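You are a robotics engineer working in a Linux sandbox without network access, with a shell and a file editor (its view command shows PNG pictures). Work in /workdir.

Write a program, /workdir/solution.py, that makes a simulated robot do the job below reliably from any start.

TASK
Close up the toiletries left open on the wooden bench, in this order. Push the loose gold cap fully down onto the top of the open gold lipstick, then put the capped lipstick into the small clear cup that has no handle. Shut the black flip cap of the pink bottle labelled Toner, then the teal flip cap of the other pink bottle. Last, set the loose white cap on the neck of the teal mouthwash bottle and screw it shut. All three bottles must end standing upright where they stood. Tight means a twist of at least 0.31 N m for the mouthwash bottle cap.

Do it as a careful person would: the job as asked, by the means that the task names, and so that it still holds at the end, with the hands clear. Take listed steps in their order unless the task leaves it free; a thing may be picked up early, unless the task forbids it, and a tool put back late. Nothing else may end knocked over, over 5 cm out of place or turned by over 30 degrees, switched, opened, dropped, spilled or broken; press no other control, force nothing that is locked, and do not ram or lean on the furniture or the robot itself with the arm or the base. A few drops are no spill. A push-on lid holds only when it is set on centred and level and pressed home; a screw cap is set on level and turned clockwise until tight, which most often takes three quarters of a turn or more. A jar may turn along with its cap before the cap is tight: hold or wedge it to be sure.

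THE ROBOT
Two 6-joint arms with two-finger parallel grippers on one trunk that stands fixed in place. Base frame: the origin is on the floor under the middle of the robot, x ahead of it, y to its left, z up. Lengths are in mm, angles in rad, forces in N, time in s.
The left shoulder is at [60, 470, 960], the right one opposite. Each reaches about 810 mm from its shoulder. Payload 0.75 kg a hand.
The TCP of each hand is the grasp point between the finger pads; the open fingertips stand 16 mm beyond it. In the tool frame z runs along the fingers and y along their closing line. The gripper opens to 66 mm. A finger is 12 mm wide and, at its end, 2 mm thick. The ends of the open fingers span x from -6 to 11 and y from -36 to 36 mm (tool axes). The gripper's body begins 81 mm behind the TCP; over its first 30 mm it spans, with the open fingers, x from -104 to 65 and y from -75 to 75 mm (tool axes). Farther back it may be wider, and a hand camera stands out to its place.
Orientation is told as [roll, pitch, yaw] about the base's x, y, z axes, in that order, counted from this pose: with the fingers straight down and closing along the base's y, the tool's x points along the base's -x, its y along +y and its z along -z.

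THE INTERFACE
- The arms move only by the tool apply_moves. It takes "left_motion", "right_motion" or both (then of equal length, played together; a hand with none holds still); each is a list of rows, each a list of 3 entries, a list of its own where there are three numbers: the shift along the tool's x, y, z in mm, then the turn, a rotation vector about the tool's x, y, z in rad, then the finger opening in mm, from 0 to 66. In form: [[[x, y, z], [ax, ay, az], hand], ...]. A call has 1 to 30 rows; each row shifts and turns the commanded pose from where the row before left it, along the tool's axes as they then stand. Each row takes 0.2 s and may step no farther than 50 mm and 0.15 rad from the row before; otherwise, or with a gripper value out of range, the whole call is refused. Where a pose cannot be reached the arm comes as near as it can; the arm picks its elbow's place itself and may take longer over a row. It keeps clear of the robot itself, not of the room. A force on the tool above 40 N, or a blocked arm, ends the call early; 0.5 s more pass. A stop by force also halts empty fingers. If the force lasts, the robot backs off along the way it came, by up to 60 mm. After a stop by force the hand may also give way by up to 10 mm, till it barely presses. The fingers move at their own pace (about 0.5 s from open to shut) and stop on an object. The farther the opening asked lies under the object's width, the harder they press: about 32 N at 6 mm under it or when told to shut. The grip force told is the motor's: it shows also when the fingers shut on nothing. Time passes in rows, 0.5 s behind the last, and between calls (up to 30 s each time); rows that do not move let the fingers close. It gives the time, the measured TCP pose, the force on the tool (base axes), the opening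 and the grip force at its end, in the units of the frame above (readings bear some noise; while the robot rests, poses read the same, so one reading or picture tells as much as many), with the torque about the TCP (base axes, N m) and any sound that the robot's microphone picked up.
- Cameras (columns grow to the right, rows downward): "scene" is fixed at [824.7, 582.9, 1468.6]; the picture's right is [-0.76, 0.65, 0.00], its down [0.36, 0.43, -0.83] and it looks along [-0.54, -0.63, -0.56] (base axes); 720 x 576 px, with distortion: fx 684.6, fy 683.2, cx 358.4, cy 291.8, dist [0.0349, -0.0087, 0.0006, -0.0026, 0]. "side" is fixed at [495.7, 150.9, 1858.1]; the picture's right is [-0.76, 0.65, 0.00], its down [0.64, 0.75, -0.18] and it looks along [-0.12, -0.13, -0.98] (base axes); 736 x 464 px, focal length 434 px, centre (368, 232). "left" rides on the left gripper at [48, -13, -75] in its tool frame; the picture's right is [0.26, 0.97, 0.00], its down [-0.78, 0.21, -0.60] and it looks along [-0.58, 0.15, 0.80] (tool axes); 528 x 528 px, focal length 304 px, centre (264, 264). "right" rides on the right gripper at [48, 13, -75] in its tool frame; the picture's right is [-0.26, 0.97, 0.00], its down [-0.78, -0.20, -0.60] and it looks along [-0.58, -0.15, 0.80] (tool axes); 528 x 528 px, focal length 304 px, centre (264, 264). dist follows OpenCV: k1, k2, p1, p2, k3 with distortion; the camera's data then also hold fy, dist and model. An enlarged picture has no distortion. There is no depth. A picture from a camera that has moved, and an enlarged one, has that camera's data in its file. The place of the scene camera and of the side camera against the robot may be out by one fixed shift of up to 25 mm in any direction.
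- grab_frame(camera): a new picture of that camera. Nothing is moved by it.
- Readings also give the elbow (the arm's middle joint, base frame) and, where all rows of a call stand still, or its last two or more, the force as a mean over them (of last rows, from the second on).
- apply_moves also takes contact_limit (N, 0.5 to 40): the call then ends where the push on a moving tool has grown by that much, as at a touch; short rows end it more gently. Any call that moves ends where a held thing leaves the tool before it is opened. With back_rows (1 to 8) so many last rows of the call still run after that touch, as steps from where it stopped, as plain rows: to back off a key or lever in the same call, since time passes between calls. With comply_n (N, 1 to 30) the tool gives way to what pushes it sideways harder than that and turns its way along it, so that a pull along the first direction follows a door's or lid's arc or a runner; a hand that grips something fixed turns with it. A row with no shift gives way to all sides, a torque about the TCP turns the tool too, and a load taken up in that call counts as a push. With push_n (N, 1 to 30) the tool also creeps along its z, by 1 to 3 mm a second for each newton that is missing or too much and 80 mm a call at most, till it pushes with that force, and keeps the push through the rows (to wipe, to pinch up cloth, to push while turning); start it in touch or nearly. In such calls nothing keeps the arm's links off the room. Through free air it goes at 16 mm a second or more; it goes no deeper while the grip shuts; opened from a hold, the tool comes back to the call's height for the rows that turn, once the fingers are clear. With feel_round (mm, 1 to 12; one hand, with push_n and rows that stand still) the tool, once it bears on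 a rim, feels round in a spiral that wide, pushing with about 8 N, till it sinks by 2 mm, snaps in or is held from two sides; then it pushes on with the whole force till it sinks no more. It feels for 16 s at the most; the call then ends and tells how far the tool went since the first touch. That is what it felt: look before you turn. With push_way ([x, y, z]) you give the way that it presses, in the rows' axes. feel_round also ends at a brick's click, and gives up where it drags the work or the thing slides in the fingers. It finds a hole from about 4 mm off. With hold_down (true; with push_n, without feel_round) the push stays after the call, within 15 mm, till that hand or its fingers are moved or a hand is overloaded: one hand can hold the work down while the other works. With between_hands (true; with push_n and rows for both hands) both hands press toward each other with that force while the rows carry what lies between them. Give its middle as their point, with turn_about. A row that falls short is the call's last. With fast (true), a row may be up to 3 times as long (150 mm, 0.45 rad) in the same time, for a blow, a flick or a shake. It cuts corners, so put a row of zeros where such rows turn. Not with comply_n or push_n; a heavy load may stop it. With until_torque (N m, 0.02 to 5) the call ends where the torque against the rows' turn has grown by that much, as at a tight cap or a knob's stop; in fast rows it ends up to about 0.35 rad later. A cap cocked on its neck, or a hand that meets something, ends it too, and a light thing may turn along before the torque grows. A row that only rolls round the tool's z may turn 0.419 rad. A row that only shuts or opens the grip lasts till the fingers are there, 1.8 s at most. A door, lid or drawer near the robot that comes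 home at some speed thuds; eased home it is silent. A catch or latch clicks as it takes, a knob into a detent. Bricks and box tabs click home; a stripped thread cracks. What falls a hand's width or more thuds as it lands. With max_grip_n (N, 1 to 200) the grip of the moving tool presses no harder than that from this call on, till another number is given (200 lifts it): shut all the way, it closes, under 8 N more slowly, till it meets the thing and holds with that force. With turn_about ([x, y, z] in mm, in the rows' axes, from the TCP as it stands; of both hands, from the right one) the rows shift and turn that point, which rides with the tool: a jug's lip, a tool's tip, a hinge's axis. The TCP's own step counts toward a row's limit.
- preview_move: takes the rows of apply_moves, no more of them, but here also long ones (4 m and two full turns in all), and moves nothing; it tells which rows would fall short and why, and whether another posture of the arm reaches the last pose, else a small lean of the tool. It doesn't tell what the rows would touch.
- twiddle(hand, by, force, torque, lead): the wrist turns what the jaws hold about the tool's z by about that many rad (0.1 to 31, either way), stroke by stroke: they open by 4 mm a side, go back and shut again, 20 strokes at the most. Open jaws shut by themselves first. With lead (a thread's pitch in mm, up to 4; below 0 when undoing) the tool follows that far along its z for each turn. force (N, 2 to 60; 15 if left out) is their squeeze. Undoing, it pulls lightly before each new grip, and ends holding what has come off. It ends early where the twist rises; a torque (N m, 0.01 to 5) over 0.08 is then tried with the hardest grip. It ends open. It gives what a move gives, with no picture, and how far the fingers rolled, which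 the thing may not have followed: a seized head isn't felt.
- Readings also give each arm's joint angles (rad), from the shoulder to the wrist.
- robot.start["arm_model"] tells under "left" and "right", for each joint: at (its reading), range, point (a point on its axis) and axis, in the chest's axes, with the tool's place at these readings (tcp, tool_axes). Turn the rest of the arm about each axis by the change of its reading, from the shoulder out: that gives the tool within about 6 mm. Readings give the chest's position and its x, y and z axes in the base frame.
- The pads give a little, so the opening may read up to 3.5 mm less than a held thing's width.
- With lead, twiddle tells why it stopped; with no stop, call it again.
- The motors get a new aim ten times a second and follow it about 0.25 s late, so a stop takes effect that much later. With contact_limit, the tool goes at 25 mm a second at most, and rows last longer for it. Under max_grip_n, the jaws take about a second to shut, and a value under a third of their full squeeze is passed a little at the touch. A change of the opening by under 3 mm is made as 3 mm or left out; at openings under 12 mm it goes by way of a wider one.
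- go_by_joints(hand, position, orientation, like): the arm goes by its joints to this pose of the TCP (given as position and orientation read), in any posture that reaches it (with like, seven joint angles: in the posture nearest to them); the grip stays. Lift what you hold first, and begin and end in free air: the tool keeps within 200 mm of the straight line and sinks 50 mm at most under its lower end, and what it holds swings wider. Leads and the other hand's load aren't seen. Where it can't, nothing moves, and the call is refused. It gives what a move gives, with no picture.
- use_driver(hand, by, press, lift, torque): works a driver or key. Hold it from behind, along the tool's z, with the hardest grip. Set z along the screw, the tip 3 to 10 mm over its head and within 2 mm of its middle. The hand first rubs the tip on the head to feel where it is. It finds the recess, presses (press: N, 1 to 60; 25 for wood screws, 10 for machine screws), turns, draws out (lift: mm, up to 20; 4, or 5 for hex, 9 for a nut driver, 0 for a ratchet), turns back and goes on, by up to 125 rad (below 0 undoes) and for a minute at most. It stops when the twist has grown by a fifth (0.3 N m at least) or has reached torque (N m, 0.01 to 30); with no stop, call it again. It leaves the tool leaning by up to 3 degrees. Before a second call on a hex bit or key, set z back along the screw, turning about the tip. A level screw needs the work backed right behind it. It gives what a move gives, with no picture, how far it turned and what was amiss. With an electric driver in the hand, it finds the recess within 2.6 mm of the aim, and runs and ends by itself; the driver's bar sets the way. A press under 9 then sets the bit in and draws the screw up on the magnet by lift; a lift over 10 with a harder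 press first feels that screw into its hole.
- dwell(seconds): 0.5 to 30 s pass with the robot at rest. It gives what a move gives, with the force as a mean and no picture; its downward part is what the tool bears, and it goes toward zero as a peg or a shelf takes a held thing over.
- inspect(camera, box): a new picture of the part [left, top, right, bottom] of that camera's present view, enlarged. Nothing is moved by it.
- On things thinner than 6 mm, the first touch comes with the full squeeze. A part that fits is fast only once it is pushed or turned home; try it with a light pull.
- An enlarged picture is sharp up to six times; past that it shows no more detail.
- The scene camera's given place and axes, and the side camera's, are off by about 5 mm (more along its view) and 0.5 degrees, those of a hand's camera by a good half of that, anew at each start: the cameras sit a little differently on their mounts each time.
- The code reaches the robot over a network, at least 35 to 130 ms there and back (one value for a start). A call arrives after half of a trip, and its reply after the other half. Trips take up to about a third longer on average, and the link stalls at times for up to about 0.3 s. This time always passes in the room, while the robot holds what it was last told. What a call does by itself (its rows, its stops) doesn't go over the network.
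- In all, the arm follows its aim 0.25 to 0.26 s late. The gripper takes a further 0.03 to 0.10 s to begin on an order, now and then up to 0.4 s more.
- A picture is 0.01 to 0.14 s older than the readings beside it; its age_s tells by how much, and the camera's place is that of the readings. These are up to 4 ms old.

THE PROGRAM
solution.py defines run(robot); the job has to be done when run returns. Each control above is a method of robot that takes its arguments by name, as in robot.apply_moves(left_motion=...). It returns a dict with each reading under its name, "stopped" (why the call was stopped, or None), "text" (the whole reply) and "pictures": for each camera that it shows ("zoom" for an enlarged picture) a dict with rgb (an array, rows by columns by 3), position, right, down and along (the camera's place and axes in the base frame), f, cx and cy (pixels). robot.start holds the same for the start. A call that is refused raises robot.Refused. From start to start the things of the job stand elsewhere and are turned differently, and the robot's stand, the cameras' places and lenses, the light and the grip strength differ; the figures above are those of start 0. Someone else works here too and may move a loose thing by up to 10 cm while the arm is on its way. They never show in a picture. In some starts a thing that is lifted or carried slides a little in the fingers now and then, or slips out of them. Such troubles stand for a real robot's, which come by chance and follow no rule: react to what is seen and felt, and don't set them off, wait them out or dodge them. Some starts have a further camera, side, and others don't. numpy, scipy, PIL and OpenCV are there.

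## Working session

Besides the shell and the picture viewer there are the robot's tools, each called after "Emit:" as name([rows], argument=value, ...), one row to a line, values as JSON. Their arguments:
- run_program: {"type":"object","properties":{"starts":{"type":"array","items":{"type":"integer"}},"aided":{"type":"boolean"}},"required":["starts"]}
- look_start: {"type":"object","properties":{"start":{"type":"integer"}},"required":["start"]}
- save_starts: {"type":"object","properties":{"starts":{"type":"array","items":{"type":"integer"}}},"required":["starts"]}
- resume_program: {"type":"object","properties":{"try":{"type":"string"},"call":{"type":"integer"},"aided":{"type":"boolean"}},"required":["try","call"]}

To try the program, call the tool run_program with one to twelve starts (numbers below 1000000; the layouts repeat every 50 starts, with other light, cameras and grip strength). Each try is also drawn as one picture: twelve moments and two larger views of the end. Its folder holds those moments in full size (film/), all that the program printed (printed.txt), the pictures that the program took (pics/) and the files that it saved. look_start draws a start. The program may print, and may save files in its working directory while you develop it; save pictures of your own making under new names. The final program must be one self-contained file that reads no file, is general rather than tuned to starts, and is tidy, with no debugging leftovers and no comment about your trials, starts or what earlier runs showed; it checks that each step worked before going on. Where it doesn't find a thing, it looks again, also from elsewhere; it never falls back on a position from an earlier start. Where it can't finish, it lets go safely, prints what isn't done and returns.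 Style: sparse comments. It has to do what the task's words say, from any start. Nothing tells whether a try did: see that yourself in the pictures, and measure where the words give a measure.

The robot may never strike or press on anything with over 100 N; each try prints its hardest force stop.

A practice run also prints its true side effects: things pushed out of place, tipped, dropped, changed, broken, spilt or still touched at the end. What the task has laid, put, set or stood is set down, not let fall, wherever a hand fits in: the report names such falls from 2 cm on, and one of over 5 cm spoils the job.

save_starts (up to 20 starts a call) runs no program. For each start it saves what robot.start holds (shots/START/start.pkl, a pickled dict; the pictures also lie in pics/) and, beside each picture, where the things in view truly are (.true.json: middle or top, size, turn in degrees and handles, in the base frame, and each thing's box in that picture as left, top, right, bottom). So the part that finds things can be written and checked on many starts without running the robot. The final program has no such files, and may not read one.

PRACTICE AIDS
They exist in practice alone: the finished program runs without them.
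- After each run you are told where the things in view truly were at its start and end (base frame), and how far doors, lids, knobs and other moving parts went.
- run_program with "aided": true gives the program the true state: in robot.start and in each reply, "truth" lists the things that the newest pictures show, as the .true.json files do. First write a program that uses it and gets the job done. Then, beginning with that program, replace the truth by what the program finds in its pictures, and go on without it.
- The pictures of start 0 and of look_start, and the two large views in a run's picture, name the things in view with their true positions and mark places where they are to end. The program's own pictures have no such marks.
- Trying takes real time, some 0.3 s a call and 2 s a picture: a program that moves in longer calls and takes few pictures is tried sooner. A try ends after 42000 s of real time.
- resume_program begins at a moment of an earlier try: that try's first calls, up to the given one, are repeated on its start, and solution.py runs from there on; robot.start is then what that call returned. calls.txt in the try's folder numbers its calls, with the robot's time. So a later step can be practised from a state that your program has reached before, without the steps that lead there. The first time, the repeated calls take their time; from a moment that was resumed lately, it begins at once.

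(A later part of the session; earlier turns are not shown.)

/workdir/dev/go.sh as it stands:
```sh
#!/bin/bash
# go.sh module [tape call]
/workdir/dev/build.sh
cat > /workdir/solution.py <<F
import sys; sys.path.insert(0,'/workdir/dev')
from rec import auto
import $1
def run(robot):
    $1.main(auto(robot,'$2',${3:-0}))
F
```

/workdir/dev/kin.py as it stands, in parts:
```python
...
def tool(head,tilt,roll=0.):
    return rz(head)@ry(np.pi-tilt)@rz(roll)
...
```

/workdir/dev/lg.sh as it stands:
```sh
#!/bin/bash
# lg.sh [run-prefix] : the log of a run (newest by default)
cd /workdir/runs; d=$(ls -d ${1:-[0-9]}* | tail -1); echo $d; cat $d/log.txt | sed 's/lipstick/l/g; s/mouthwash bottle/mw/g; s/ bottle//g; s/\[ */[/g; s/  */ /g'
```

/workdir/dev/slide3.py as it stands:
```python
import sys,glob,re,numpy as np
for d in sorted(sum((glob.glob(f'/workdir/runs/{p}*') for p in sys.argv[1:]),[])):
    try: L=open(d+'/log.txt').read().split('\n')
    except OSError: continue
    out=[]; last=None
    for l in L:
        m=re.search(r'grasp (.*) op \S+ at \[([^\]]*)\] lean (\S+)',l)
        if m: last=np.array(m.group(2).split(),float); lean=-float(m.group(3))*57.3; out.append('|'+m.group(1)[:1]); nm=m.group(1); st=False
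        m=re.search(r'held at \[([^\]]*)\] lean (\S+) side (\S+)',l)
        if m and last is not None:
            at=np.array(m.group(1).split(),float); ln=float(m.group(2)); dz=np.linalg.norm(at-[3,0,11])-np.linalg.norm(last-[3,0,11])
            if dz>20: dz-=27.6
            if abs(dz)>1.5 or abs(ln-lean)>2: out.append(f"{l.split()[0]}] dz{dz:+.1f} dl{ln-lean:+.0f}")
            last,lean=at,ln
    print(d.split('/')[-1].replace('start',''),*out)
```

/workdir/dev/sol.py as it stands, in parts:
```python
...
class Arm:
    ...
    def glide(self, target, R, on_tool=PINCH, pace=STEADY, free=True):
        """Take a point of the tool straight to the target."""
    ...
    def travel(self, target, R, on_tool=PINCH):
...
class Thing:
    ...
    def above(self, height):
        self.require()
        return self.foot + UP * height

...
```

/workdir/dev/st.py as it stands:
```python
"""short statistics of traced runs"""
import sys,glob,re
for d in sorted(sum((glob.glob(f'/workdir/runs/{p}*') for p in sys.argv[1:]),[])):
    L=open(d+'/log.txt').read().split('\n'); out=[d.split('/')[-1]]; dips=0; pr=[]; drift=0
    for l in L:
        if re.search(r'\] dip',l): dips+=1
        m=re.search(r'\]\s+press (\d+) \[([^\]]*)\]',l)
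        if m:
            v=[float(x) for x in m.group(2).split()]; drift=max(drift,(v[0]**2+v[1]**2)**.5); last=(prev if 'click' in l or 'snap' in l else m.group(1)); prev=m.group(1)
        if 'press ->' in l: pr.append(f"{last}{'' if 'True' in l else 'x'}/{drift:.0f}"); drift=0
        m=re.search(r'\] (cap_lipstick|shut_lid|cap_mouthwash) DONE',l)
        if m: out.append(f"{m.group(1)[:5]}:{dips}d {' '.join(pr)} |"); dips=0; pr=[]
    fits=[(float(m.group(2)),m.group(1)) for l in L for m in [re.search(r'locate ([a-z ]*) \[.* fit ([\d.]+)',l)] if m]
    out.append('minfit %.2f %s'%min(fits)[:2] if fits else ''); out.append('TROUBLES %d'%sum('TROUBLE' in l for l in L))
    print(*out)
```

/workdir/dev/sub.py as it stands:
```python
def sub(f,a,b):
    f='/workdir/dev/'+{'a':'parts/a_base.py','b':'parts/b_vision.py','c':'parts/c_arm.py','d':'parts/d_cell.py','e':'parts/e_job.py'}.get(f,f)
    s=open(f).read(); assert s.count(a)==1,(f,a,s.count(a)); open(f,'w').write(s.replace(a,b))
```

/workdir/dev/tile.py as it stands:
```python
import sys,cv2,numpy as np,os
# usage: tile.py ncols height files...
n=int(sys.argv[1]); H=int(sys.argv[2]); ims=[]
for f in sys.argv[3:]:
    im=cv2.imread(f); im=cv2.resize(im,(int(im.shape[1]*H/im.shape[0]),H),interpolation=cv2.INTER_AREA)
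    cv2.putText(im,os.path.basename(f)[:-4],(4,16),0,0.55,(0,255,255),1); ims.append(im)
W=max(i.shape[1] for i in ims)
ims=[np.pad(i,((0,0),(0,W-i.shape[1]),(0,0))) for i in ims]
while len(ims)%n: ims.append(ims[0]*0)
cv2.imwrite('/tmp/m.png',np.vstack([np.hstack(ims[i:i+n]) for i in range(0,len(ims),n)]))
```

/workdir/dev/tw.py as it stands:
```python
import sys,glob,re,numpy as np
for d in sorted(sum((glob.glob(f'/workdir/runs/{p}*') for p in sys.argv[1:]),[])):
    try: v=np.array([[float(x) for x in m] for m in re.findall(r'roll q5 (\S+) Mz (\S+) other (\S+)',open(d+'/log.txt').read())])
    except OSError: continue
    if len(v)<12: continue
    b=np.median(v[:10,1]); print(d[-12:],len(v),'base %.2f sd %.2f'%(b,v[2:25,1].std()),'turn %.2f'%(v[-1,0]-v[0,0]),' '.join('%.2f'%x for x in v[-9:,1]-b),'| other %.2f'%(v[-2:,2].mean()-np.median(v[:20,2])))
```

Emit:
run_program(starts=[771024,415531,90232,658833,20434,837735,377736,6638])

```text
start 771024: the program ran to its end; ended at 544 s after 315 calls; force stops 0; side effects: none; picture: runs/041_start771024/film.png
truly, at the start (base frame, mm): lipstick middle [467.0, 84.0, 884.0], turned 40.0 degrees; rinsing cup middle [468.0, 282.0, 898.0], turned -116.0 degrees; toner bottle lid middle [563.0, -20.0, 1009.0], turned to 100.0 degrees (shut 0.0, open 150.0); cleanser bottle lid middle [496.0, -250.0, 1016.0], turned to 100.0 degrees (shut 0.0, open 150.0); mouthwash bottle middle [423.0, -13.0, 934.0], turned 19.0 degrees; lipstick cap middle [420.0, 170.0, 873.0], turned 90.0 degrees; mouthwash bottle cap middle [380.0, -240.0, 858.0], turned 90.0 degrees; cleanser bottle middle [520.0, -250.0, 924.0], turned 90.0 degrees; toner bottle middle [540.0, -20.0, 921.0], turned -90.0 degrees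; bath thermometer power button middle [585.0, 122.0, 865.0], slid to -0.0 (shut 0.0, open 2.0); bath thermometer middle [585.0, 40.0, 857.0], turned -90.0 degrees; nail buffer middle [610.0, -160.0, 861.0], turned 82.0 degrees
truly, at the end (base frame, mm): lipstick middle [474.0, 279.0, 889.0], turned 70.0 degrees; rinsing cup middle [468.0, 282.0, 898.0], turned -116.0 degrees; toner bottle lid middle [539.0, -20.0, 995.0], turned to 0.0 degrees (shut 0.0, open 150.0); cleanser bottle lid middle [521.0, -250.0, 1002.0], turned to -0.0 degrees (shut 0.0, open 150.0); mouthwash bottle middle [419.0, -15.0, 934.0], turned 19.0 degrees; lipstick cap middle [474.0, 279.0, 906.0], turned 106.0 degrees; cleanser bottle middle [520.0, -250.0, 924.0], turned 90.0 degrees; blusher brush middle [600.0, -390.0, 863.0], turned 95.0 degrees; bangle middle [620.0, 460.0, 853.0], turned 90.0 degrees; bangle middle [620.0, 385.0, 853.0], turned 90.0 degrees; rechargeable battery middle [600.0, -627.0, 857.0], turned 90.0 degrees
truly, parts that move: toner bottle lid turns from 0 (shut) to 150 (open) degrees: 100 at the start, 0 to 100 on the way, 0 at the end; cleanser bottle lid turns from 0 (shut) to 150 (open) degrees: 100 at the start, -0 to 100 on the way, -0 at the end; bath thermometer power button slides from 0 (shut) to 2 (open) mm: -0 at the start, -0 to -0 on the way, -0 at the end; wax heater dial turns from 0 (shut) to 140 (open) degrees: 0 at the start, 0 to 0 on the way, 0 at the end; label printer print button slides from 0 (shut) to 2 (open) mm: -0 at the start, -0 to -0 on the way, -0 at the end; steriliser box start button slides from 0 (shut) to 2 (open) mm: -0 at the start, -0 to -0 on the way, -0 at the end; brush washer power button slides from 0 (shut)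 to 2 (open) mm: -0 at the start, -0 to -0 on the way, -0 at the end; steriliser box lid turns from 0 (shut) to 105 (open) degrees: -0 at the start, -0 to -0 on the way, -0 at the end
All done.

start 415531: the program ran to its end; ended at 965 s after 500 calls; force stops 0; side effects: none; picture: runs/041_start415531/film.png
truly, at the start (base frame, mm): lipstick middle [522.0, -16.0, 884.0], turned 156.0 degrees; rinsing cup middle [501.0, 251.0, 898.0], turned -170.0 degrees; toner bottle lid middle [613.0, -70.0, 1009.0], turned to 100.0 degrees (shut 0.0, open 150.0); cleanser bottle lid middle [546.0, -300.0, 1016.0], turned to 100.0 degrees (shut 0.0, open 150.0); mouthwash bottle middle [590.0, -219.0, 934.0], turned 171.0 degrees; mouthwash bottle cap middle [430.0, -290.0, 858.0], turned 90.0 degrees; lipstick cap middle [470.0, 120.0, 873.0], turned 90.0 degrees; cleanser bottle middle [570.0, -300.0, 924.0], turned 90.0 degrees; toner bottle middle [590.0, -70.0, 921.0], turned -90.0 degrees; bath thermometer power button middle [635.0, 72.0, 865.0], slid to -0.0 (shut 0.0, open 2.0)
truly, at the end (base frame, mm): lipstick middle [514.0, 244.0, 889.0], turned 176.0 degrees; rinsing cup middle [501.0, 251.0, 898.0], turned -170.0 degrees; toner bottle lid middle [589.0, -70.0, 995.0], turned to -0.0 degrees (shut 0.0, open 150.0); cleanser bottle lid middle [571.0, -300.0, 1002.0], turned to -0.0 degrees (shut 0.0, open 150.0); mouthwash bottle middle [585.0, -220.0, 934.0], turned 177.0 degrees; lipstick cap middle [514.0, 244.0, 906.0], turned 94.0 degrees; cleanser bottle middle [570.0, -300.0, 925.0], turned 90.0 degrees; mouthwash bottle cap middle [585.0, -220.0, 1014.0], turned 180.0 degrees
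truly, parts that move: toner bottle lid turns from 0 (shut) to 150 (open) degrees: 100 at the start, -0 to 100 on the way, -0 at the end; cleanser bottle lid turns from 0 (shut) to 150 (open) degrees: 100 at the start, -0 to 100 on the way, -0 at the end; bath thermometer power button slides from 0 (shut) to 2 (open) mm: -0 at the start, -0 to -0 on the way, -0 at the end; wax heater dial turns from 0 (shut) to 140 (open) degrees: 0 at the start, 0 to 0 on the way, 0 at the end; label printer print button slides from 0 (shut) to 2 (open) mm: -0 at the start, -0 to -0 on the way, -0 at the end; steriliser box start button slides from 0 (shut) to 2 (open) mm: -0 at the start, -0 to -0 on the way, -0 at the end; ultrasonic cleaner start button slides from 0 (shut) to 2 (open) mm: -0 at the start, -0 to -0 on the way, -0 at the end; steriliser box lid turns from 0 (shut) to 105 (open) degrees: -0 at the start, -0 to -0 on the way, -0 at the end
cap the lipstick: the lipstick does not show where it was
put the lipstick into the cup: the rinsing cup does not show where it was
All done.

start 90232: the program ran to its end; ended at 594 s after 345 calls; force stops 0; side effects: none; picture: runs/041_start90232/film.png
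truly, at the start (base frame, mm): lipstick middle [440.0, -17.0, 884.0], turned -87.0 degrees; rinsing cup middle [521.0, 378.0, 898.0], turned -25.0 degrees; toner bottle lid middle [563.0, 30.0, 1009.0], turned to 100.0 degrees (shut 0.0, open 150.0); cleanser bottle lid middle [496.0, -200.0, 1016.0], turned to 100.0 degrees (shut 0.0, open 150.0); mouthwash bottle middle [514.0, -65.0, 934.0], turned -44.0 degrees; mouthwash bottle cap middle [380.0, -190.0, 858.0], turned 90.0 degrees; lipstick cap middle [420.0, 220.0, 873.0], turned 90.0 degrees; toner bottle middle [540.0, 30.0, 921.0], turned -90.0 degrees; cleanser bottle middle [520.0, -200.0, 924.0], turned 90.0 degrees; bath thermometer middle [585.0, 90.0, 857.0], turned -90.0 degrees; bath thermometer power button middle [585.0, 172.0, 865.0], slid to -0.0 (shut 0.0, open 2.0); nail buffer middle [610.0, -110.0, 861.0], turned 82.0 degrees
truly, at the end (base frame, mm): lipstick middle [536.0, 376.0, 889.0], turned -44.0 degrees; rinsing cup middle [521.0, 378.0, 898.0], turned -25.0 degrees; toner bottle lid middle [539.0, 30.0, 995.0], turned to -0.0 degrees (shut 0.0, open 150.0); cleanser bottle lid middle [521.0, -200.0, 1002.0], turned to -0.0 degrees (shut 0.0, open 150.0); mouthwash bottle middle [510.0, -67.0, 934.0], turned -44.0 degrees; lipstick cap middle [536.0, 376.0, 906.0], turned 112.0 degrees; cleanser bottle middle [520.0, -200.0, 925.0], turned 90.0 degrees; rechargeable battery middle [600.0, -577.0, 857.0], turned 90.0 degrees; rechargeable battery middle [600.0, -603.0, 857.0], turned 90.0 degrees; blusher brush middle [600.0, -340.0, 863.0], turned 95.0 degrees; bangle middle [620.0, 435.0, 853.0], turned 90.0 degrees; bangle middle [620.0, 510.0, 853.0], turned 90.0 degrees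; rechargeable battery middle [600.0, -629.0, 857.0], turned 90.0 degrees; rechargeable battery middle [600.0, -655.0, 857.0], turned 90.0 degrees
truly, parts that move: toner bottle lid turns from 0 (shut) to 150 (open) degrees: 100 at the start, -0 to 100 on the way, -0 at the end; cleanser bottle lid turns from 0 (shut) to 150 (open) degrees: 100 at the start, -0 to 100 on the way, -0 at the end; bath thermometer power button slides from 0 (shut) to 2 (open) mm: -0 at the start, -0 to -0 on the way, -0 at the end; wax heater dial turns from 0 (shut) to 140 (open) degrees: 0 at the start, 0 to 0 on the way, 0 at the end; label printer print button slides from 0 (shut) to 2 (open) mm: -0 at the start, -0 to -0 on the way, -0 at the end; steriliser box start button slides from 0 (shut) to 2 (open) mm: -0 at the start, -0 to -0 on the way, -0 at the end; brush washer power button slides from 0 (shut) to 2 (open) mm: -0 at the start, -0 to -0 on the way, -0 at the end; steriliser box lid turns from 0 (shut) to 105 (open) degrees: -0 at the start, -0 to -0 on the way, -0 at the end
All done.

start 658833: the program ran to its end; ended at 553 s after 321 calls; force stops 0; side effects: none; picture: runs/041_start658833/film.png
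truly, at the start (base frame, mm): lipstick middle [334.0, 10.0, 884.0], turned -121.0 degrees; rinsing cup middle [448.0, 240.0, 898.0], turned -8.0 degrees; toner bottle lid middle [563.0, -20.0, 1009.0], turned to 100.0 degrees (shut 0.0, open 150.0); cleanser bottle lid middle [496.0, -250.0, 1016.0], turned to 100.0 degrees (shut 0.0, open 150.0); mouthwash bottle middle [397.0, -61.0, 934.0], turned -118.0 degrees; mouthwash bottle cap middle [380.0, -240.0, 858.0], turned 90.0 degrees; lipstick cap middle [420.0, 170.0, 873.0], turned 90.0 degrees; cleanser bottle middle [520.0, -250.0, 924.0], turned 90.0 degrees; toner bottle middle [540.0, -20.0, 921.0], turned -90.0 degrees; bath thermometer power button middle [585.0, 122.0, 865.0], slid to -0.0 (shut 0.0, open 2.0); bath thermometer middle [585.0, 40.0, 857.0], turned -90.0 degrees; nail buffer middle [610.0, -160.0, 861.0], turned 82.0 degrees; blusher brush middle [600.0, -390.0, 863.0], turned 95.0 degrees
truly, at the end (base frame, mm): lipstick middle [450.0, 238.0, 889.0], turned -70.0 degrees; rinsing cup middle [448.0, 240.0, 898.0], turned -8.0 degrees; toner bottle lid middle [539.0, -20.0, 995.0], turned to -0.0 degrees (shut 0.0, open 150.0); cleanser bottle lid middle [521.0, -250.0, 1002.0], turned to -0.0 degrees (shut 0.0, open 150.0); mouthwash bottle middle [397.0, -66.0, 934.0], turned -118.0 degrees; lipstick cap middle [450.0, 238.0, 906.0], turned -4.0 degrees; cleanser bottle middle [520.0, -250.0, 925.0], turned 90.0 degrees; blusher brush middle [600.0, -390.0, 863.0], turned 95.0 degrees; mouthwash bottle cap middle [397.0, -66.0, 1014.0], turned -172.0 degrees; rechargeable battery middle [600.0, -627.0, 857.0], turned 90.0 degrees
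truly, parts that move: toner bottle lid turns from 0 (shut) to 150 (open) degrees: 100 at the start, -0 to 100 on the way, -0 at the end; cleanser bottle lid turns from 0 (shut) to 150 (open) degrees: 100 at the start, -0 to 100 on the way, -0 at the end; bath thermometer power button slides from 0 (shut) to 2 (open) mm: -0 at the start, -0 to -0 on the way, -0 at the end; wax heater dial turns from 0 (shut) to 140 (open) degrees: 0 at the start, 0 to 0 on the way, 0 at the end; label printer print button slides from 0 (shut) to 2 (open) mm: -0 at the start, -0 to -0 on the way, -0 at the end; steriliser box start button slides from 0 (shut) to 2 (open) mm: -0 at the start, -0 to -0 on the way, -0 at the end; brush washer power button slides from 0 (shut) to 2 (open) mm: -0 at the start, -0 to -0 on the way, -0 at the end; steriliser box lid turns from 0 (shut) to 105 (open) degrees: -0 at the start, -0 to -0 on the way, -0 at the end
All done.

start 20434: the program ran to its end; ended at 532 s after 306 calls; force stops 0; side effects: none; picture: runs/041_start20434/film.png
truly, at the start (base frame, mm): lipstick middle [376.0, 152.0, 884.0], turned 55.0 degrees; rinsing cup middle [450.0, 308.0, 898.0], turned -45.0 degrees; toner bottle lid middle [563.0, 30.0, 1009.0], turned to 100.0 degrees (shut 0.0, open 150.0); cleanser bottle lid middle [496.0, -200.0, 1016.0], turned to 100.0 degrees (shut 0.0, open 150.0); mouthwash bottle middle [346.0, -29.0, 934.0], turned 19.0 degrees; lipstick cap middle [420.0, 220.0, 873.0], turned 90.0 degrees; mouthwash bottle cap middle [380.0, -190.0, 858.0], turned 90.0 degrees; toner bottle middle [540.0, 30.0, 921.0], turned -90.0 degrees; cleanser bottle middle [520.0, -200.0, 924.0], turned 90.0 degrees;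 bath thermometer power button middle [585.0, 172.0, 865.0], slid to -0.0 (shut 0.0, open 2.0); bath thermometer middle [585.0, 90.0, 857.0], turned -90.0 degrees
truly, at the end (base frame, mm): lipstick middle [449.0, 308.0, 889.0], turned 78.0 degrees; rinsing cup middle [450.0, 308.0, 898.0], turned -45.0 degrees; toner bottle lid middle [539.0, 30.0, 995.0], turned to -0.0 degrees (shut 0.0, open 150.0); cleanser bottle lid middle [521.0, -200.0, 1002.0], turned to -0.0 degrees (shut 0.0, open 150.0); mouthwash bottle middle [344.0, -31.0, 934.0], turned 18.0 degrees; lipstick cap middle [449.0, 308.0, 906.0], turned 148.0 degrees; cleanser bottle middle [520.0, -200.0, 925.0], turned 90.0 degrees; rechargeable battery middle [600.0, -577.0, 857.0], turned 90.0 degrees; bangle middle [620.0, 435.0, 853.0], turned 90.0 degrees; rechargeable battery middle [600.0, -603.0, 857.0], turned 90.0 degrees; blusher brush middle [600.0, -340.0, 863.0], turned 95.0 degrees; rechargeable battery middle [600.0, -629.0, 857.0], turned 90.0 degrees
truly, parts that move: toner bottle lid turns from 0 (shut) to 150 (open) degrees: 100 at the start, -0 to 100 on the way, -0 at the end; cleanser bottle lid turns from 0 (shut) to 150 (open) degrees: 100 at the start, -0 to 100 on the way, -0 at the end; bath thermometer power button slides from 0 (shut) to 2 (open) mm: -0 at the start, -0 to -0 on the way, -0 at the end; wax heater dial turns from 0 (shut) to 140 (open) degrees: 0 at the start, 0 to 0 on the way, 0 at the end; label printer print button slides from 0 (shut) to 2 (open) mm: -0 at the start, -0 to -0 on the way, -0 at the end; steriliser box start button slides from 0 (shut) to 2 (open) mm: -0 at the start, -0 to -0 on the way, -0 at the end; brush washer power button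 slides from 0 (shut) to 2 (open) mm: -0 at the start, -0 to -0 on the way, -0 at the end; steriliser box lid turns from 0 (shut) to 105 (open) degrees: -0 at the start, -0 to -0 on the way, -0 at the end
All done.

start 837735: the program ran to its end; ended at 579 s after 330 calls; force stops 0; side effects: none; picture: runs/041_start837735/film.png
truly, at the start (base frame, mm): lipstick middle [480.0, 19.0, 884.0], turned -108.0 degrees; rinsing cup middle [544.0, 253.0, 898.0], turned -89.0 degrees; toner bottle lid middle [613.0, 30.0, 1009.0], turned to 100.0 degrees (shut 0.0, open 150.0); cleanser bottle lid middle [546.0, -200.0, 1016.0], turned to 100.0 degrees (shut 0.0, open 150.0); mouthwash bottle middle [478.0, -105.0, 934.0], turned 70.0 degrees; mouthwash bottle cap middle [430.0, -190.0, 858.0], turned 90.0 degrees; lipstick cap middle [470.0, 220.0, 873.0], turned 90.0 degrees; toner bottle middle [590.0, 30.0, 921.0], turned -90.0 degrees; cleanser bottle middle [570.0, -200.0, 924.0], turned 90.0 degrees
truly, at the end (base frame, mm): lipstick middle [557.0, 245.0, 889.0], turned -84.0 degrees; rinsing cup middle [544.0, 253.0, 898.0], turned -89.0 degrees; toner bottle lid middle [589.0, 30.0, 995.0], turned to -0.0 degrees (shut 0.0, open 150.0); cleanser bottle lid middle [571.0, -200.0, 1002.0], turned to -0.0 degrees (shut 0.0, open 150.0); mouthwash bottle middle [476.0, -104.0, 934.0], turned 70.0 degrees; lipstick cap middle [557.0, 245.0, 906.0], turned 86.0 degrees; mouthwash bottle cap middle [476.0, -104.0, 1014.0], turned -166.0 degrees; cleanser bottle middle [570.0, -200.0, 925.0], turned 90.0 degrees
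truly, parts that move: toner bottle lid turns from 0 (shut) to 150 (open) degrees: 100 at the start, -0 to 100 on the way, -0 at the end; cleanser bottle lid turns from 0 (shut) to 150 (open) degrees: 100 at the start, -0 to 100 on the way, -0 at the end; bath thermometer power button slides from 0 (shut) to 2 (open) mm: -0 at the start, -0 to -0 on the way, -0 at the end; wax heater dial turns from 0 (shut) to 140 (open) degrees: 0 at the start, 0 to 0 on the way, 0 at the end; label printer print button slides from 0 (shut) to 2 (open) mm: -0 at the start, -0 to -0 on the way, -0 at the end; steriliser box start button slides from 0 (shut) to 2 (open) mm: -0 at the start, -0 to -0 on the way, -0 at the end; brush washer power button slides from 0 (shut) to 2 (open) mm: -0 at the start, -0 to -0 on the way, -0 at the end; steriliser box lid turns from 0 (shut) to 105 (open) degrees: -0 at the start, -0 to -0 on the way, -0 at the end
All done.

start 377736: the program ran to its end; ended at 567 s after 336 calls; force stops 0; side effects: none; picture: runs/041_start377736/film.png
truly, at the start (base frame, mm): lipstick middle [343.0, 176.0, 884.0], turned 55.0 degrees; rinsing cup middle [385.0, 330.0, 898.0], turned 24.0 degrees; toner bottle lid middle [563.0, -20.0, 1009.0], turned to 100.0 degrees (shut 0.0, open 150.0); cleanser bottle lid middle [496.0, -250.0, 1016.0], turned to 100.0 degrees (shut 0.0, open 150.0); mouthwash bottle middle [429.0, -104.0, 934.0], turned 86.0 degrees; lipstick cap middle [420.0, 170.0, 873.0], turned 90.0 degrees; mouthwash bottle cap middle [380.0, -240.0, 858.0], turned 90.0 degrees; toner bottle middle [540.0, -20.0, 921.0], turned -90.0 degrees; cleanser bottle middle [520.0, -250.0, 924.0], turned 90.0 degrees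; bath thermometer power button middle [585.0, 122.0, 865.0], slid to -0.0 (shut 0.0, open 2.0); bath thermometer middle [585.0, 40.0, 857.0], turned -90.0 degrees; nail buffer middle [610.0, -160.0, 861.0], turned 82.0 degrees
truly, at the end (base frame, mm): lipstick middle [386.0, 328.0, 889.0], turned 77.0 degrees; rinsing cup middle [385.0, 330.0, 898.0], turned 24.0 degrees; toner bottle lid middle [539.0, -20.0, 995.0], turned to -0.0 degrees (shut 0.0, open 150.0); cleanser bottle lid middle [520.0, -250.0, 1002.0], turned to -0.0 degrees (shut 0.0, open 150.0); mouthwash bottle middle [426.0, -104.0, 934.0], turned 80.0 degrees; lipstick cap middle [386.0, 328.0, 906.0], turned 106.0 degrees; cleanser bottle middle [520.0, -250.0, 924.0], turned 90.0 degrees; mouthwash bottle cap middle [426.0, -104.0, 1014.0], turned -169.0 degrees; blusher brush middle [600.0, -390.0, 863.0], turned 95.0 degrees; bangle middle [620.0, 460.0, 853.0], turned 90.0 degrees; bangle middle [620.0, 385.0, 853.0], turned 90.0 degrees; rechargeable battery middle [600.0, -627.0, 857.0], turned 90.0 degrees
truly, parts that move: toner bottle lid turns from 0 (shut) to 150 (open) degrees: 100 at the start, -0 to 100 on the way, -0 at the end; cleanser bottle lid turns from 0 (shut) to 150 (open) degrees: 100 at the start, -0 to 100 on the way, -0 at the end; bath thermometer power button slides from 0 (shut) to 2 (open) mm: -0 at the start, -0 to -0 on the way, -0 at the end; wax heater dial turns from 0 (shut) to 140 (open) degrees: 0 at the start, 0 to 0 on the way, 0 at the end; label printer print button slides from 0 (shut) to 2 (open) mm: -0 at the start, -0 to -0 on the way, -0 at the end; steriliser box start button slides from 0 (shut) to 2 (open) mm: -0 at the start, -0 to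 -0 on the way, -0 at the end; brush washer power button slides from 0 (shut) to 2 (open) mm: -0 at the start, -0 to -0 on the way, -0 at the end; steriliser box lid turns from 0 (shut) to 105 (open) degrees: -0 at the start, -0 to -0 on the way, -0 at the end
All done.

start 6638: the program ran to its end; ended at 573 s after 332 calls; force stops 0; side effects: none; picture: runs/041_start6638/film.png
truly, at the start (base frame, mm): lipstick middle [478.0, 159.0, 884.0], turned 56.0 degrees; rinsing cup middle [480.0, 368.0, 898.0], turned -35.0 degrees; toner bottle lid middle [563.0, -20.0, 1009.0], turned to 100.0 degrees (shut 0.0, open 150.0); cleanser bottle lid middle [496.0, -250.0, 1016.0], turned to 100.0 degrees (shut 0.0, open 150.0); mouthwash bottle middle [443.0, -75.0, 934.0], turned -66.0 degrees; lipstick cap middle [420.0, 170.0, 873.0], turned 90.0 degrees; mouthwash bottle cap middle [380.0, -240.0, 858.0], turned 90.0 degrees; cleanser bottle middle [520.0, -250.0, 924.0], turned 90.0 degrees; toner bottle middle [540.0, -20.0, 921.0], turned -90.0 degrees; bath thermometer power button middle [585.0, 122.0, 865.0], slid to -0.0 (shut 0.0, open 2.0); bath thermometer middle [585.0, 40.0, 857.0], turned -90.0 degrees
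truly, at the end (base frame, mm): lipstick middle [482.0, 367.0, 889.0], turned 79.0 degrees; rinsing cup middle [480.0, 368.0, 898.0], turned -35.0 degrees; toner bottle lid middle [539.0, -20.0, 995.0], turned to -0.0 degrees (shut 0.0, open 150.0); cleanser bottle lid middle [521.0, -250.0, 1002.0], turned to -0.0 degrees (shut 0.0, open 150.0); mouthwash bottle middle [434.0, -74.0, 934.0], turned -67.0 degrees; lipstick cap middle [482.0, 367.0, 906.0], turned 116.0 degrees; cleanser bottle middle [520.0, -250.0, 925.0], turned 90.0 degrees; bangle middle [620.0, 460.0, 853.0], turned 90.0 degrees; blusher brush middle [600.0, -390.0, 863.0], turned 95.0 degrees; bangle middle [620.0, 385.0, 853.0], turned 90.0 degrees; mouthwash bottle cap middle [434.0, -74.0, 1014.0], turned -161.0 degrees; rechargeable battery middle [600.0, -627.0, 857.0], turned 90.0 degrees
truly, parts that move: toner bottle lid turns from 0 (shut) to 150 (open) degrees: 100 at the start, -0 to 100 on the way, -0 at the end; cleanser bottle lid turns from 0 (shut) to 150 (open) degrees: 100 at the start, -0 to 100 on the way, -0 at the end; bath thermometer power button slides from 0 (shut) to 2 (open) mm: -0 at the start, -0 to -0 on the way, -0 at the end; wax heater dial turns from 0 (shut) to 140 (open) degrees: 0 at the start, 0 to 0 on the way, 0 at the end; label printer print button slides from 0 (shut) to 2 (open) mm: -0 at the start, -0 to -0 on the way, -0 at the end; steriliser box start button slides from 0 (shut) to 2 (open) mm: -0 at the start, -0 to -0 on the way, -0 at the end; brush washer power button slides from 0 (shut) to 2 (open) mm: -0 at the start, -0 to -0 on the way, -0 at the end; ultrasonic cleaner lid turns from 0 (shut) to 105 (open) degrees: -0 at the start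, -0 to -0 on the way, -0 at the end
All done.
```

```bash
cd /workdir/dev; python3 st.py 041 | cut -c1-200; python3 tw.py 041; python3 slide3.py 041
```

```text
041_start20434 cap_l:1d 7/1 | shut_:1d 7/2 | shut_:1d 5/2 | cap_m:1d 4x/0 | minfit 0.54 mouthwash bottle TROUBLES 0
041_start377736 cap_l:1d 9/1 | shut_:1d 7/1 | shut_:1d 17/3 | cap_m:1d 4x/1 | minfit 0.55 mouthwash bottle TROUBLES 0
041_start415531 cap_l:1d 9/2 | shut_:1d 5/2 | shut_:1d 7/1 | cap_m:1d 4x/0 | minfit 0.51 mouthwash bottle TROUBLES 4
041_start658833 cap_l:1d 15/1 | shut_:1d 3/2 | shut_:1d 7/1 | cap_m:1d 4x/0 | minfit 0.56 mouthwash bottle TROUBLES 0
041_start6638 cap_l:1d 9/1 | shut_:1d 5/1 | shut_:1d 5/1 | cap_m:1d 4x/1 | minfit 0.48 mouthwash bottle TROUBLES 0
041_start771024 cap_l:1d 7/1 | shut_:1d 5/2 | shut_:1d 9/1 | cap_m:1d 4x/0 | minfit 0.58 mouthwash bottle TROUBLES 0
041_start837735 cap_l:1d 5/1 | shut_:1d 3/2 | shut_:1d 9/1 | cap_m:1d 4x/1 | minfit 0.50 mouthwash bottle TROUBLES 0
041_start90232 cap_l:1d 9/2 | shut_:1d 9/3 | shut_:1d 9/2 | cap_m:1d 4x/0 | minfit 0.45 mouthwash bottle TROUBLES 0
1_start20434 37 base 0.05 sd 0.02 turn 4.47 0.02 0.01 0.21 0.26 0.29 0.36 0.43 0.45 0.51 | other -0.35
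_start377736 44 base 0.07 sd 0.02 turn 4.82 0.38 0.45 0.49 0.40 0.35 0.29 0.26 0.40 0.50 | other -0.41
_start415531 42 base 0.07 sd 0.03 turn 4.90 0.24 0.34 0.40 0.41 0.38 0.36 0.36 0.39 0.50 | other -0.30
_start658833 42 base 0.08 sd 0.03 turn 4.88 0.27 0.32 0.35 0.39 0.41 0.32 0.42 0.45 0.54 | other -0.41
41_start6638 43 base 0.07 sd 0.02 turn 4.77 0.38 0.48 0.42 0.36 0.30 0.29 0.42 0.42 0.51 | other -0.39
_start771024 37 base 0.06 sd 0.02 turn 4.46 -0.01 -0.04 0.15 0.32 0.32 0.35 0.45 0.50 0.56 | other -0.41
_start837735 36 base 0.07 sd 0.03 turn 4.42 -0.01 0.03 0.03 0.15 0.28 0.31 0.40 0.44 0.52 | other -0.40
1_start90232 41 base 0.07 sd 0.02 turn 4.85 0.16 0.26 0.30 0.37 0.44 0.50 0.46 0.48 0.55 | other -0.45
041_20434 |l |m |m
041_377736 |l |m |m
041_415531 |l |l |c |m |m
041_658833 |l |m |m
041_6638 |l |m |m
041_771024 |l |m |m
041_837735 |l |m |m
041_90232 |l |m |m
```

```bash
cd /workdir/dev; grep -h HEARD ../runs/04[01]*/log.txt | sed 's/^[^H]*//' | sort | uniq -c; ./lg.sh 041_start415531 | cut -c1-210 | grep -n "locate\|TROUBLE\|DONE\|survey\|grasp" | head -30; ls ../runs/041_start415531/L*
```

```text
     32 HEARD click
     16 HEARD snap
2:[62 91] survey bench 850.2 n 14 l cap [nan nan] ; l [nan nan] ; rinsing cup [nan nan] ; toner [nan nan] [2. 97.]; cleanser [nan nan] [184. 97.]; mw [nan nan] ; mw cap [nan nan] 
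4:[67 128] locate l cap [469. 122.8] moved [0. 0.5] err [nan nan nan] fit 0.95 seen True 
6:[71 134] locate l cap [468.4 123.4] moved [-0.6 0.6] err [nan nan nan] fit 0.87 seen True 
9:[74 141] grasp l cap op 19.8 at [25. -0. 39.3] lean 0.66 
12:[79 150] locate TROUBLE the l does not show where it was 
13:[79 150] cap_l TROUBLE the l does not show where it was 
19:[87 169] put_back DONE ========== 
22:[90 176] let_go DONE ========== 
23:[139 258] survey bench 850.5 n 31 l cap [nan nan] ; l [nan nan] ; rinsing cup [nan nan] ; toner [nan nan] [2. 94.]; cleanser [nan nan] [182. 100.]; mw [nan nan] ; mw cap [nan nan] 
25:[144 296] locate l cap [468.6 122.9] moved [0.2 0.3] err [nan nan nan] fit 0.95 seen True 
27:[148 300] locate l cap [468.5 123.2] moved [-0.1 0.3] err [nan nan nan] fit 0.88 seen True 
30:[152 309] grasp l cap op 19.8 at [25.1 -0. 38.9] lean 0.66 
33:[157 318] locate l [522.3 -12.4] moved [-0.3 0. ] err [nan nan nan] fit 0.59 seen True | held at [25. -0. 39.6] lean -37.8 side 0.4 err [nan nan nan] 
35:[170 338] locate l [522.7 -12.4] moved [0.4 -0. ] err [nan nan nan] fit 0.69 seen True | held at [25. -0.1 39.3] lean -37.7 side 0.5 err [nan nan nan] 
48:[180 358] cap_l DONE ========== 
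50:[185 366] locate TROUBLE the rinsing cup does not show where it was 
51:[185 366] stow_l TROUBLE the rinsing cup does not show where it was 
57:[192 387] put_back DONE ========== 
60:[195 394] let_go DONE ========== 
61:[244 478] survey bench 850.3 n 50 capped l [nan nan] ; rinsing cup [nan nan] ; toner [nan nan] [2. 100.]; cleanser [nan nan] [182. 100.]; mw [nan nan] ; mw cap [nan nan] 
63:[249 516] locate capped l [523.4 -12.7] moved [0.6 -0.5] err [nan nan nan] fit 0.83 seen True 
65:[254 524] locate capped l [524.1 -12.4] moved [0.7 0.3] err [nan nan nan] fit 0.90 seen True 
68:[261 538] grasp capped l op 19.8 at [41.8 0. 61.1] lean 0.66 
71:[267 550] locate rinsing cup [498.4 254.1] moved [0. -0.1] err [nan nan nan] fit 0.68 seen True | held at [42.2 -0.3 59.5] lean -38.1 side 0.5 err [nan nan nan] 
79:[279 575] stow_l DONE ========== 
83:[285 587] locate toner [591.1 -65.7] moved [-0.2 -0.1] err [nan nan nan] fit 0.88 seen True 
94:[298 618] swipe DONE ========== 
96:[302 622] locate toner [591.3 -65.3] moved [0.2 0.3] err [nan nan nan] fit 0.80 seen True 
108:[314 641] locate toner [590.7 -65.6] moved [-0.6 -0.3] err [nan nan nan] fit 0.81 seen True 
109:[314 641] shut_lid DONE ========== 
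../runs/041_start415531/L067.jpg
../runs/041_start415531/L071.jpg
../runs/041_start415531/L079.jpg
../runs/041_start415531/L144.jpg
../runs/041_start415531/L148.jpg
../runs/041_start415531/L157.jpg
../runs/041_start415531/L170.jpg
../runs/041_start415531/L185.jpg
../runs/041_start415531/L249.jpg
../runs/041_start415531/L254.jpg
../runs/041_start415531/L267.jpg
../runs/041_start415531/L285.jpg
../runs/041_start415531/L302.jpg
../runs/041_start415531/L314.jpg
../runs/041_start415531/L320.jpg
../runs/041_start415531/L334.jpg
../runs/041_start415531/L348.jpg
../runs/041_start415531/L354.jpg
../runs/041_start415531/L358.jpg
../runs/041_start415531/L367.jpg
../runs/041_start415531/L371.jpg
../runs/041_start415531/L392.jpg
../runs/041_start415531/L400.jpg
../runs/041_start415531/L421.jpg
../runs/041_start415531/L493.jpg
```

```bash
cd /workdir/runs/041_start415531; python3 /workdir/dev/tile.py 3 440 L079.jpg L157.jpg L170.jpg L185.jpg L267.jpg
```

```text
(no output)
```

View /tmp/m.png

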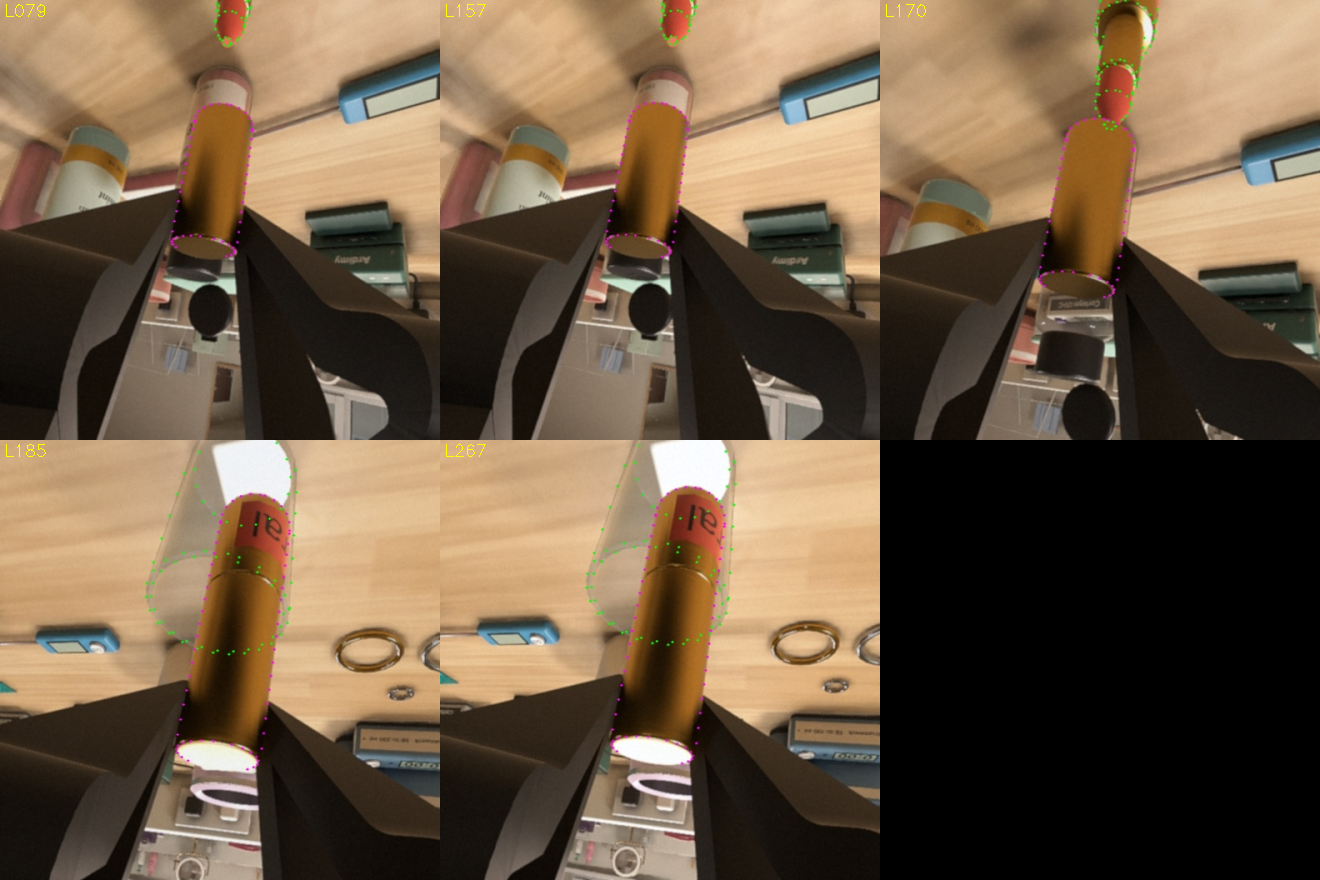

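```bash
cd /workdir/dev; python3 - <<'E'
from sub import sub
sub('e','arm.travel(base.above(top + 40), R, cap.at)','arm.travel(backed_off(base.above(top + 10), R, 30), R, cap.at)')
sub('e','arm.travel(cup.above(90) + R[:, 2] / R[2, 2] * 95, R)','arm.travel(backed_off(cup.above(90), R, 95), R)')
sub('e','arm.glide(cup.above(90) + R[:, 2] / R[2, 2] * 70, R)','arm.glide(backed_off(cup.above(90), R, 70), R)')
sub('a','''def jacobian(''','''def backed_off(point, R, height):
    """The place this much higher that lies behind the point along the tool."""
    return point + R[:, 2] / R[2, 2] * height


def jacobian(''')
E
./go.sh tr; python3 -m pyflakes sol.py 2>&1 | head; awk 'length>125' sol.py | wc -l; awk 'length>120' sol.py | wc -l
```

```text
python3.13: No module named pyflakes
3
14
```

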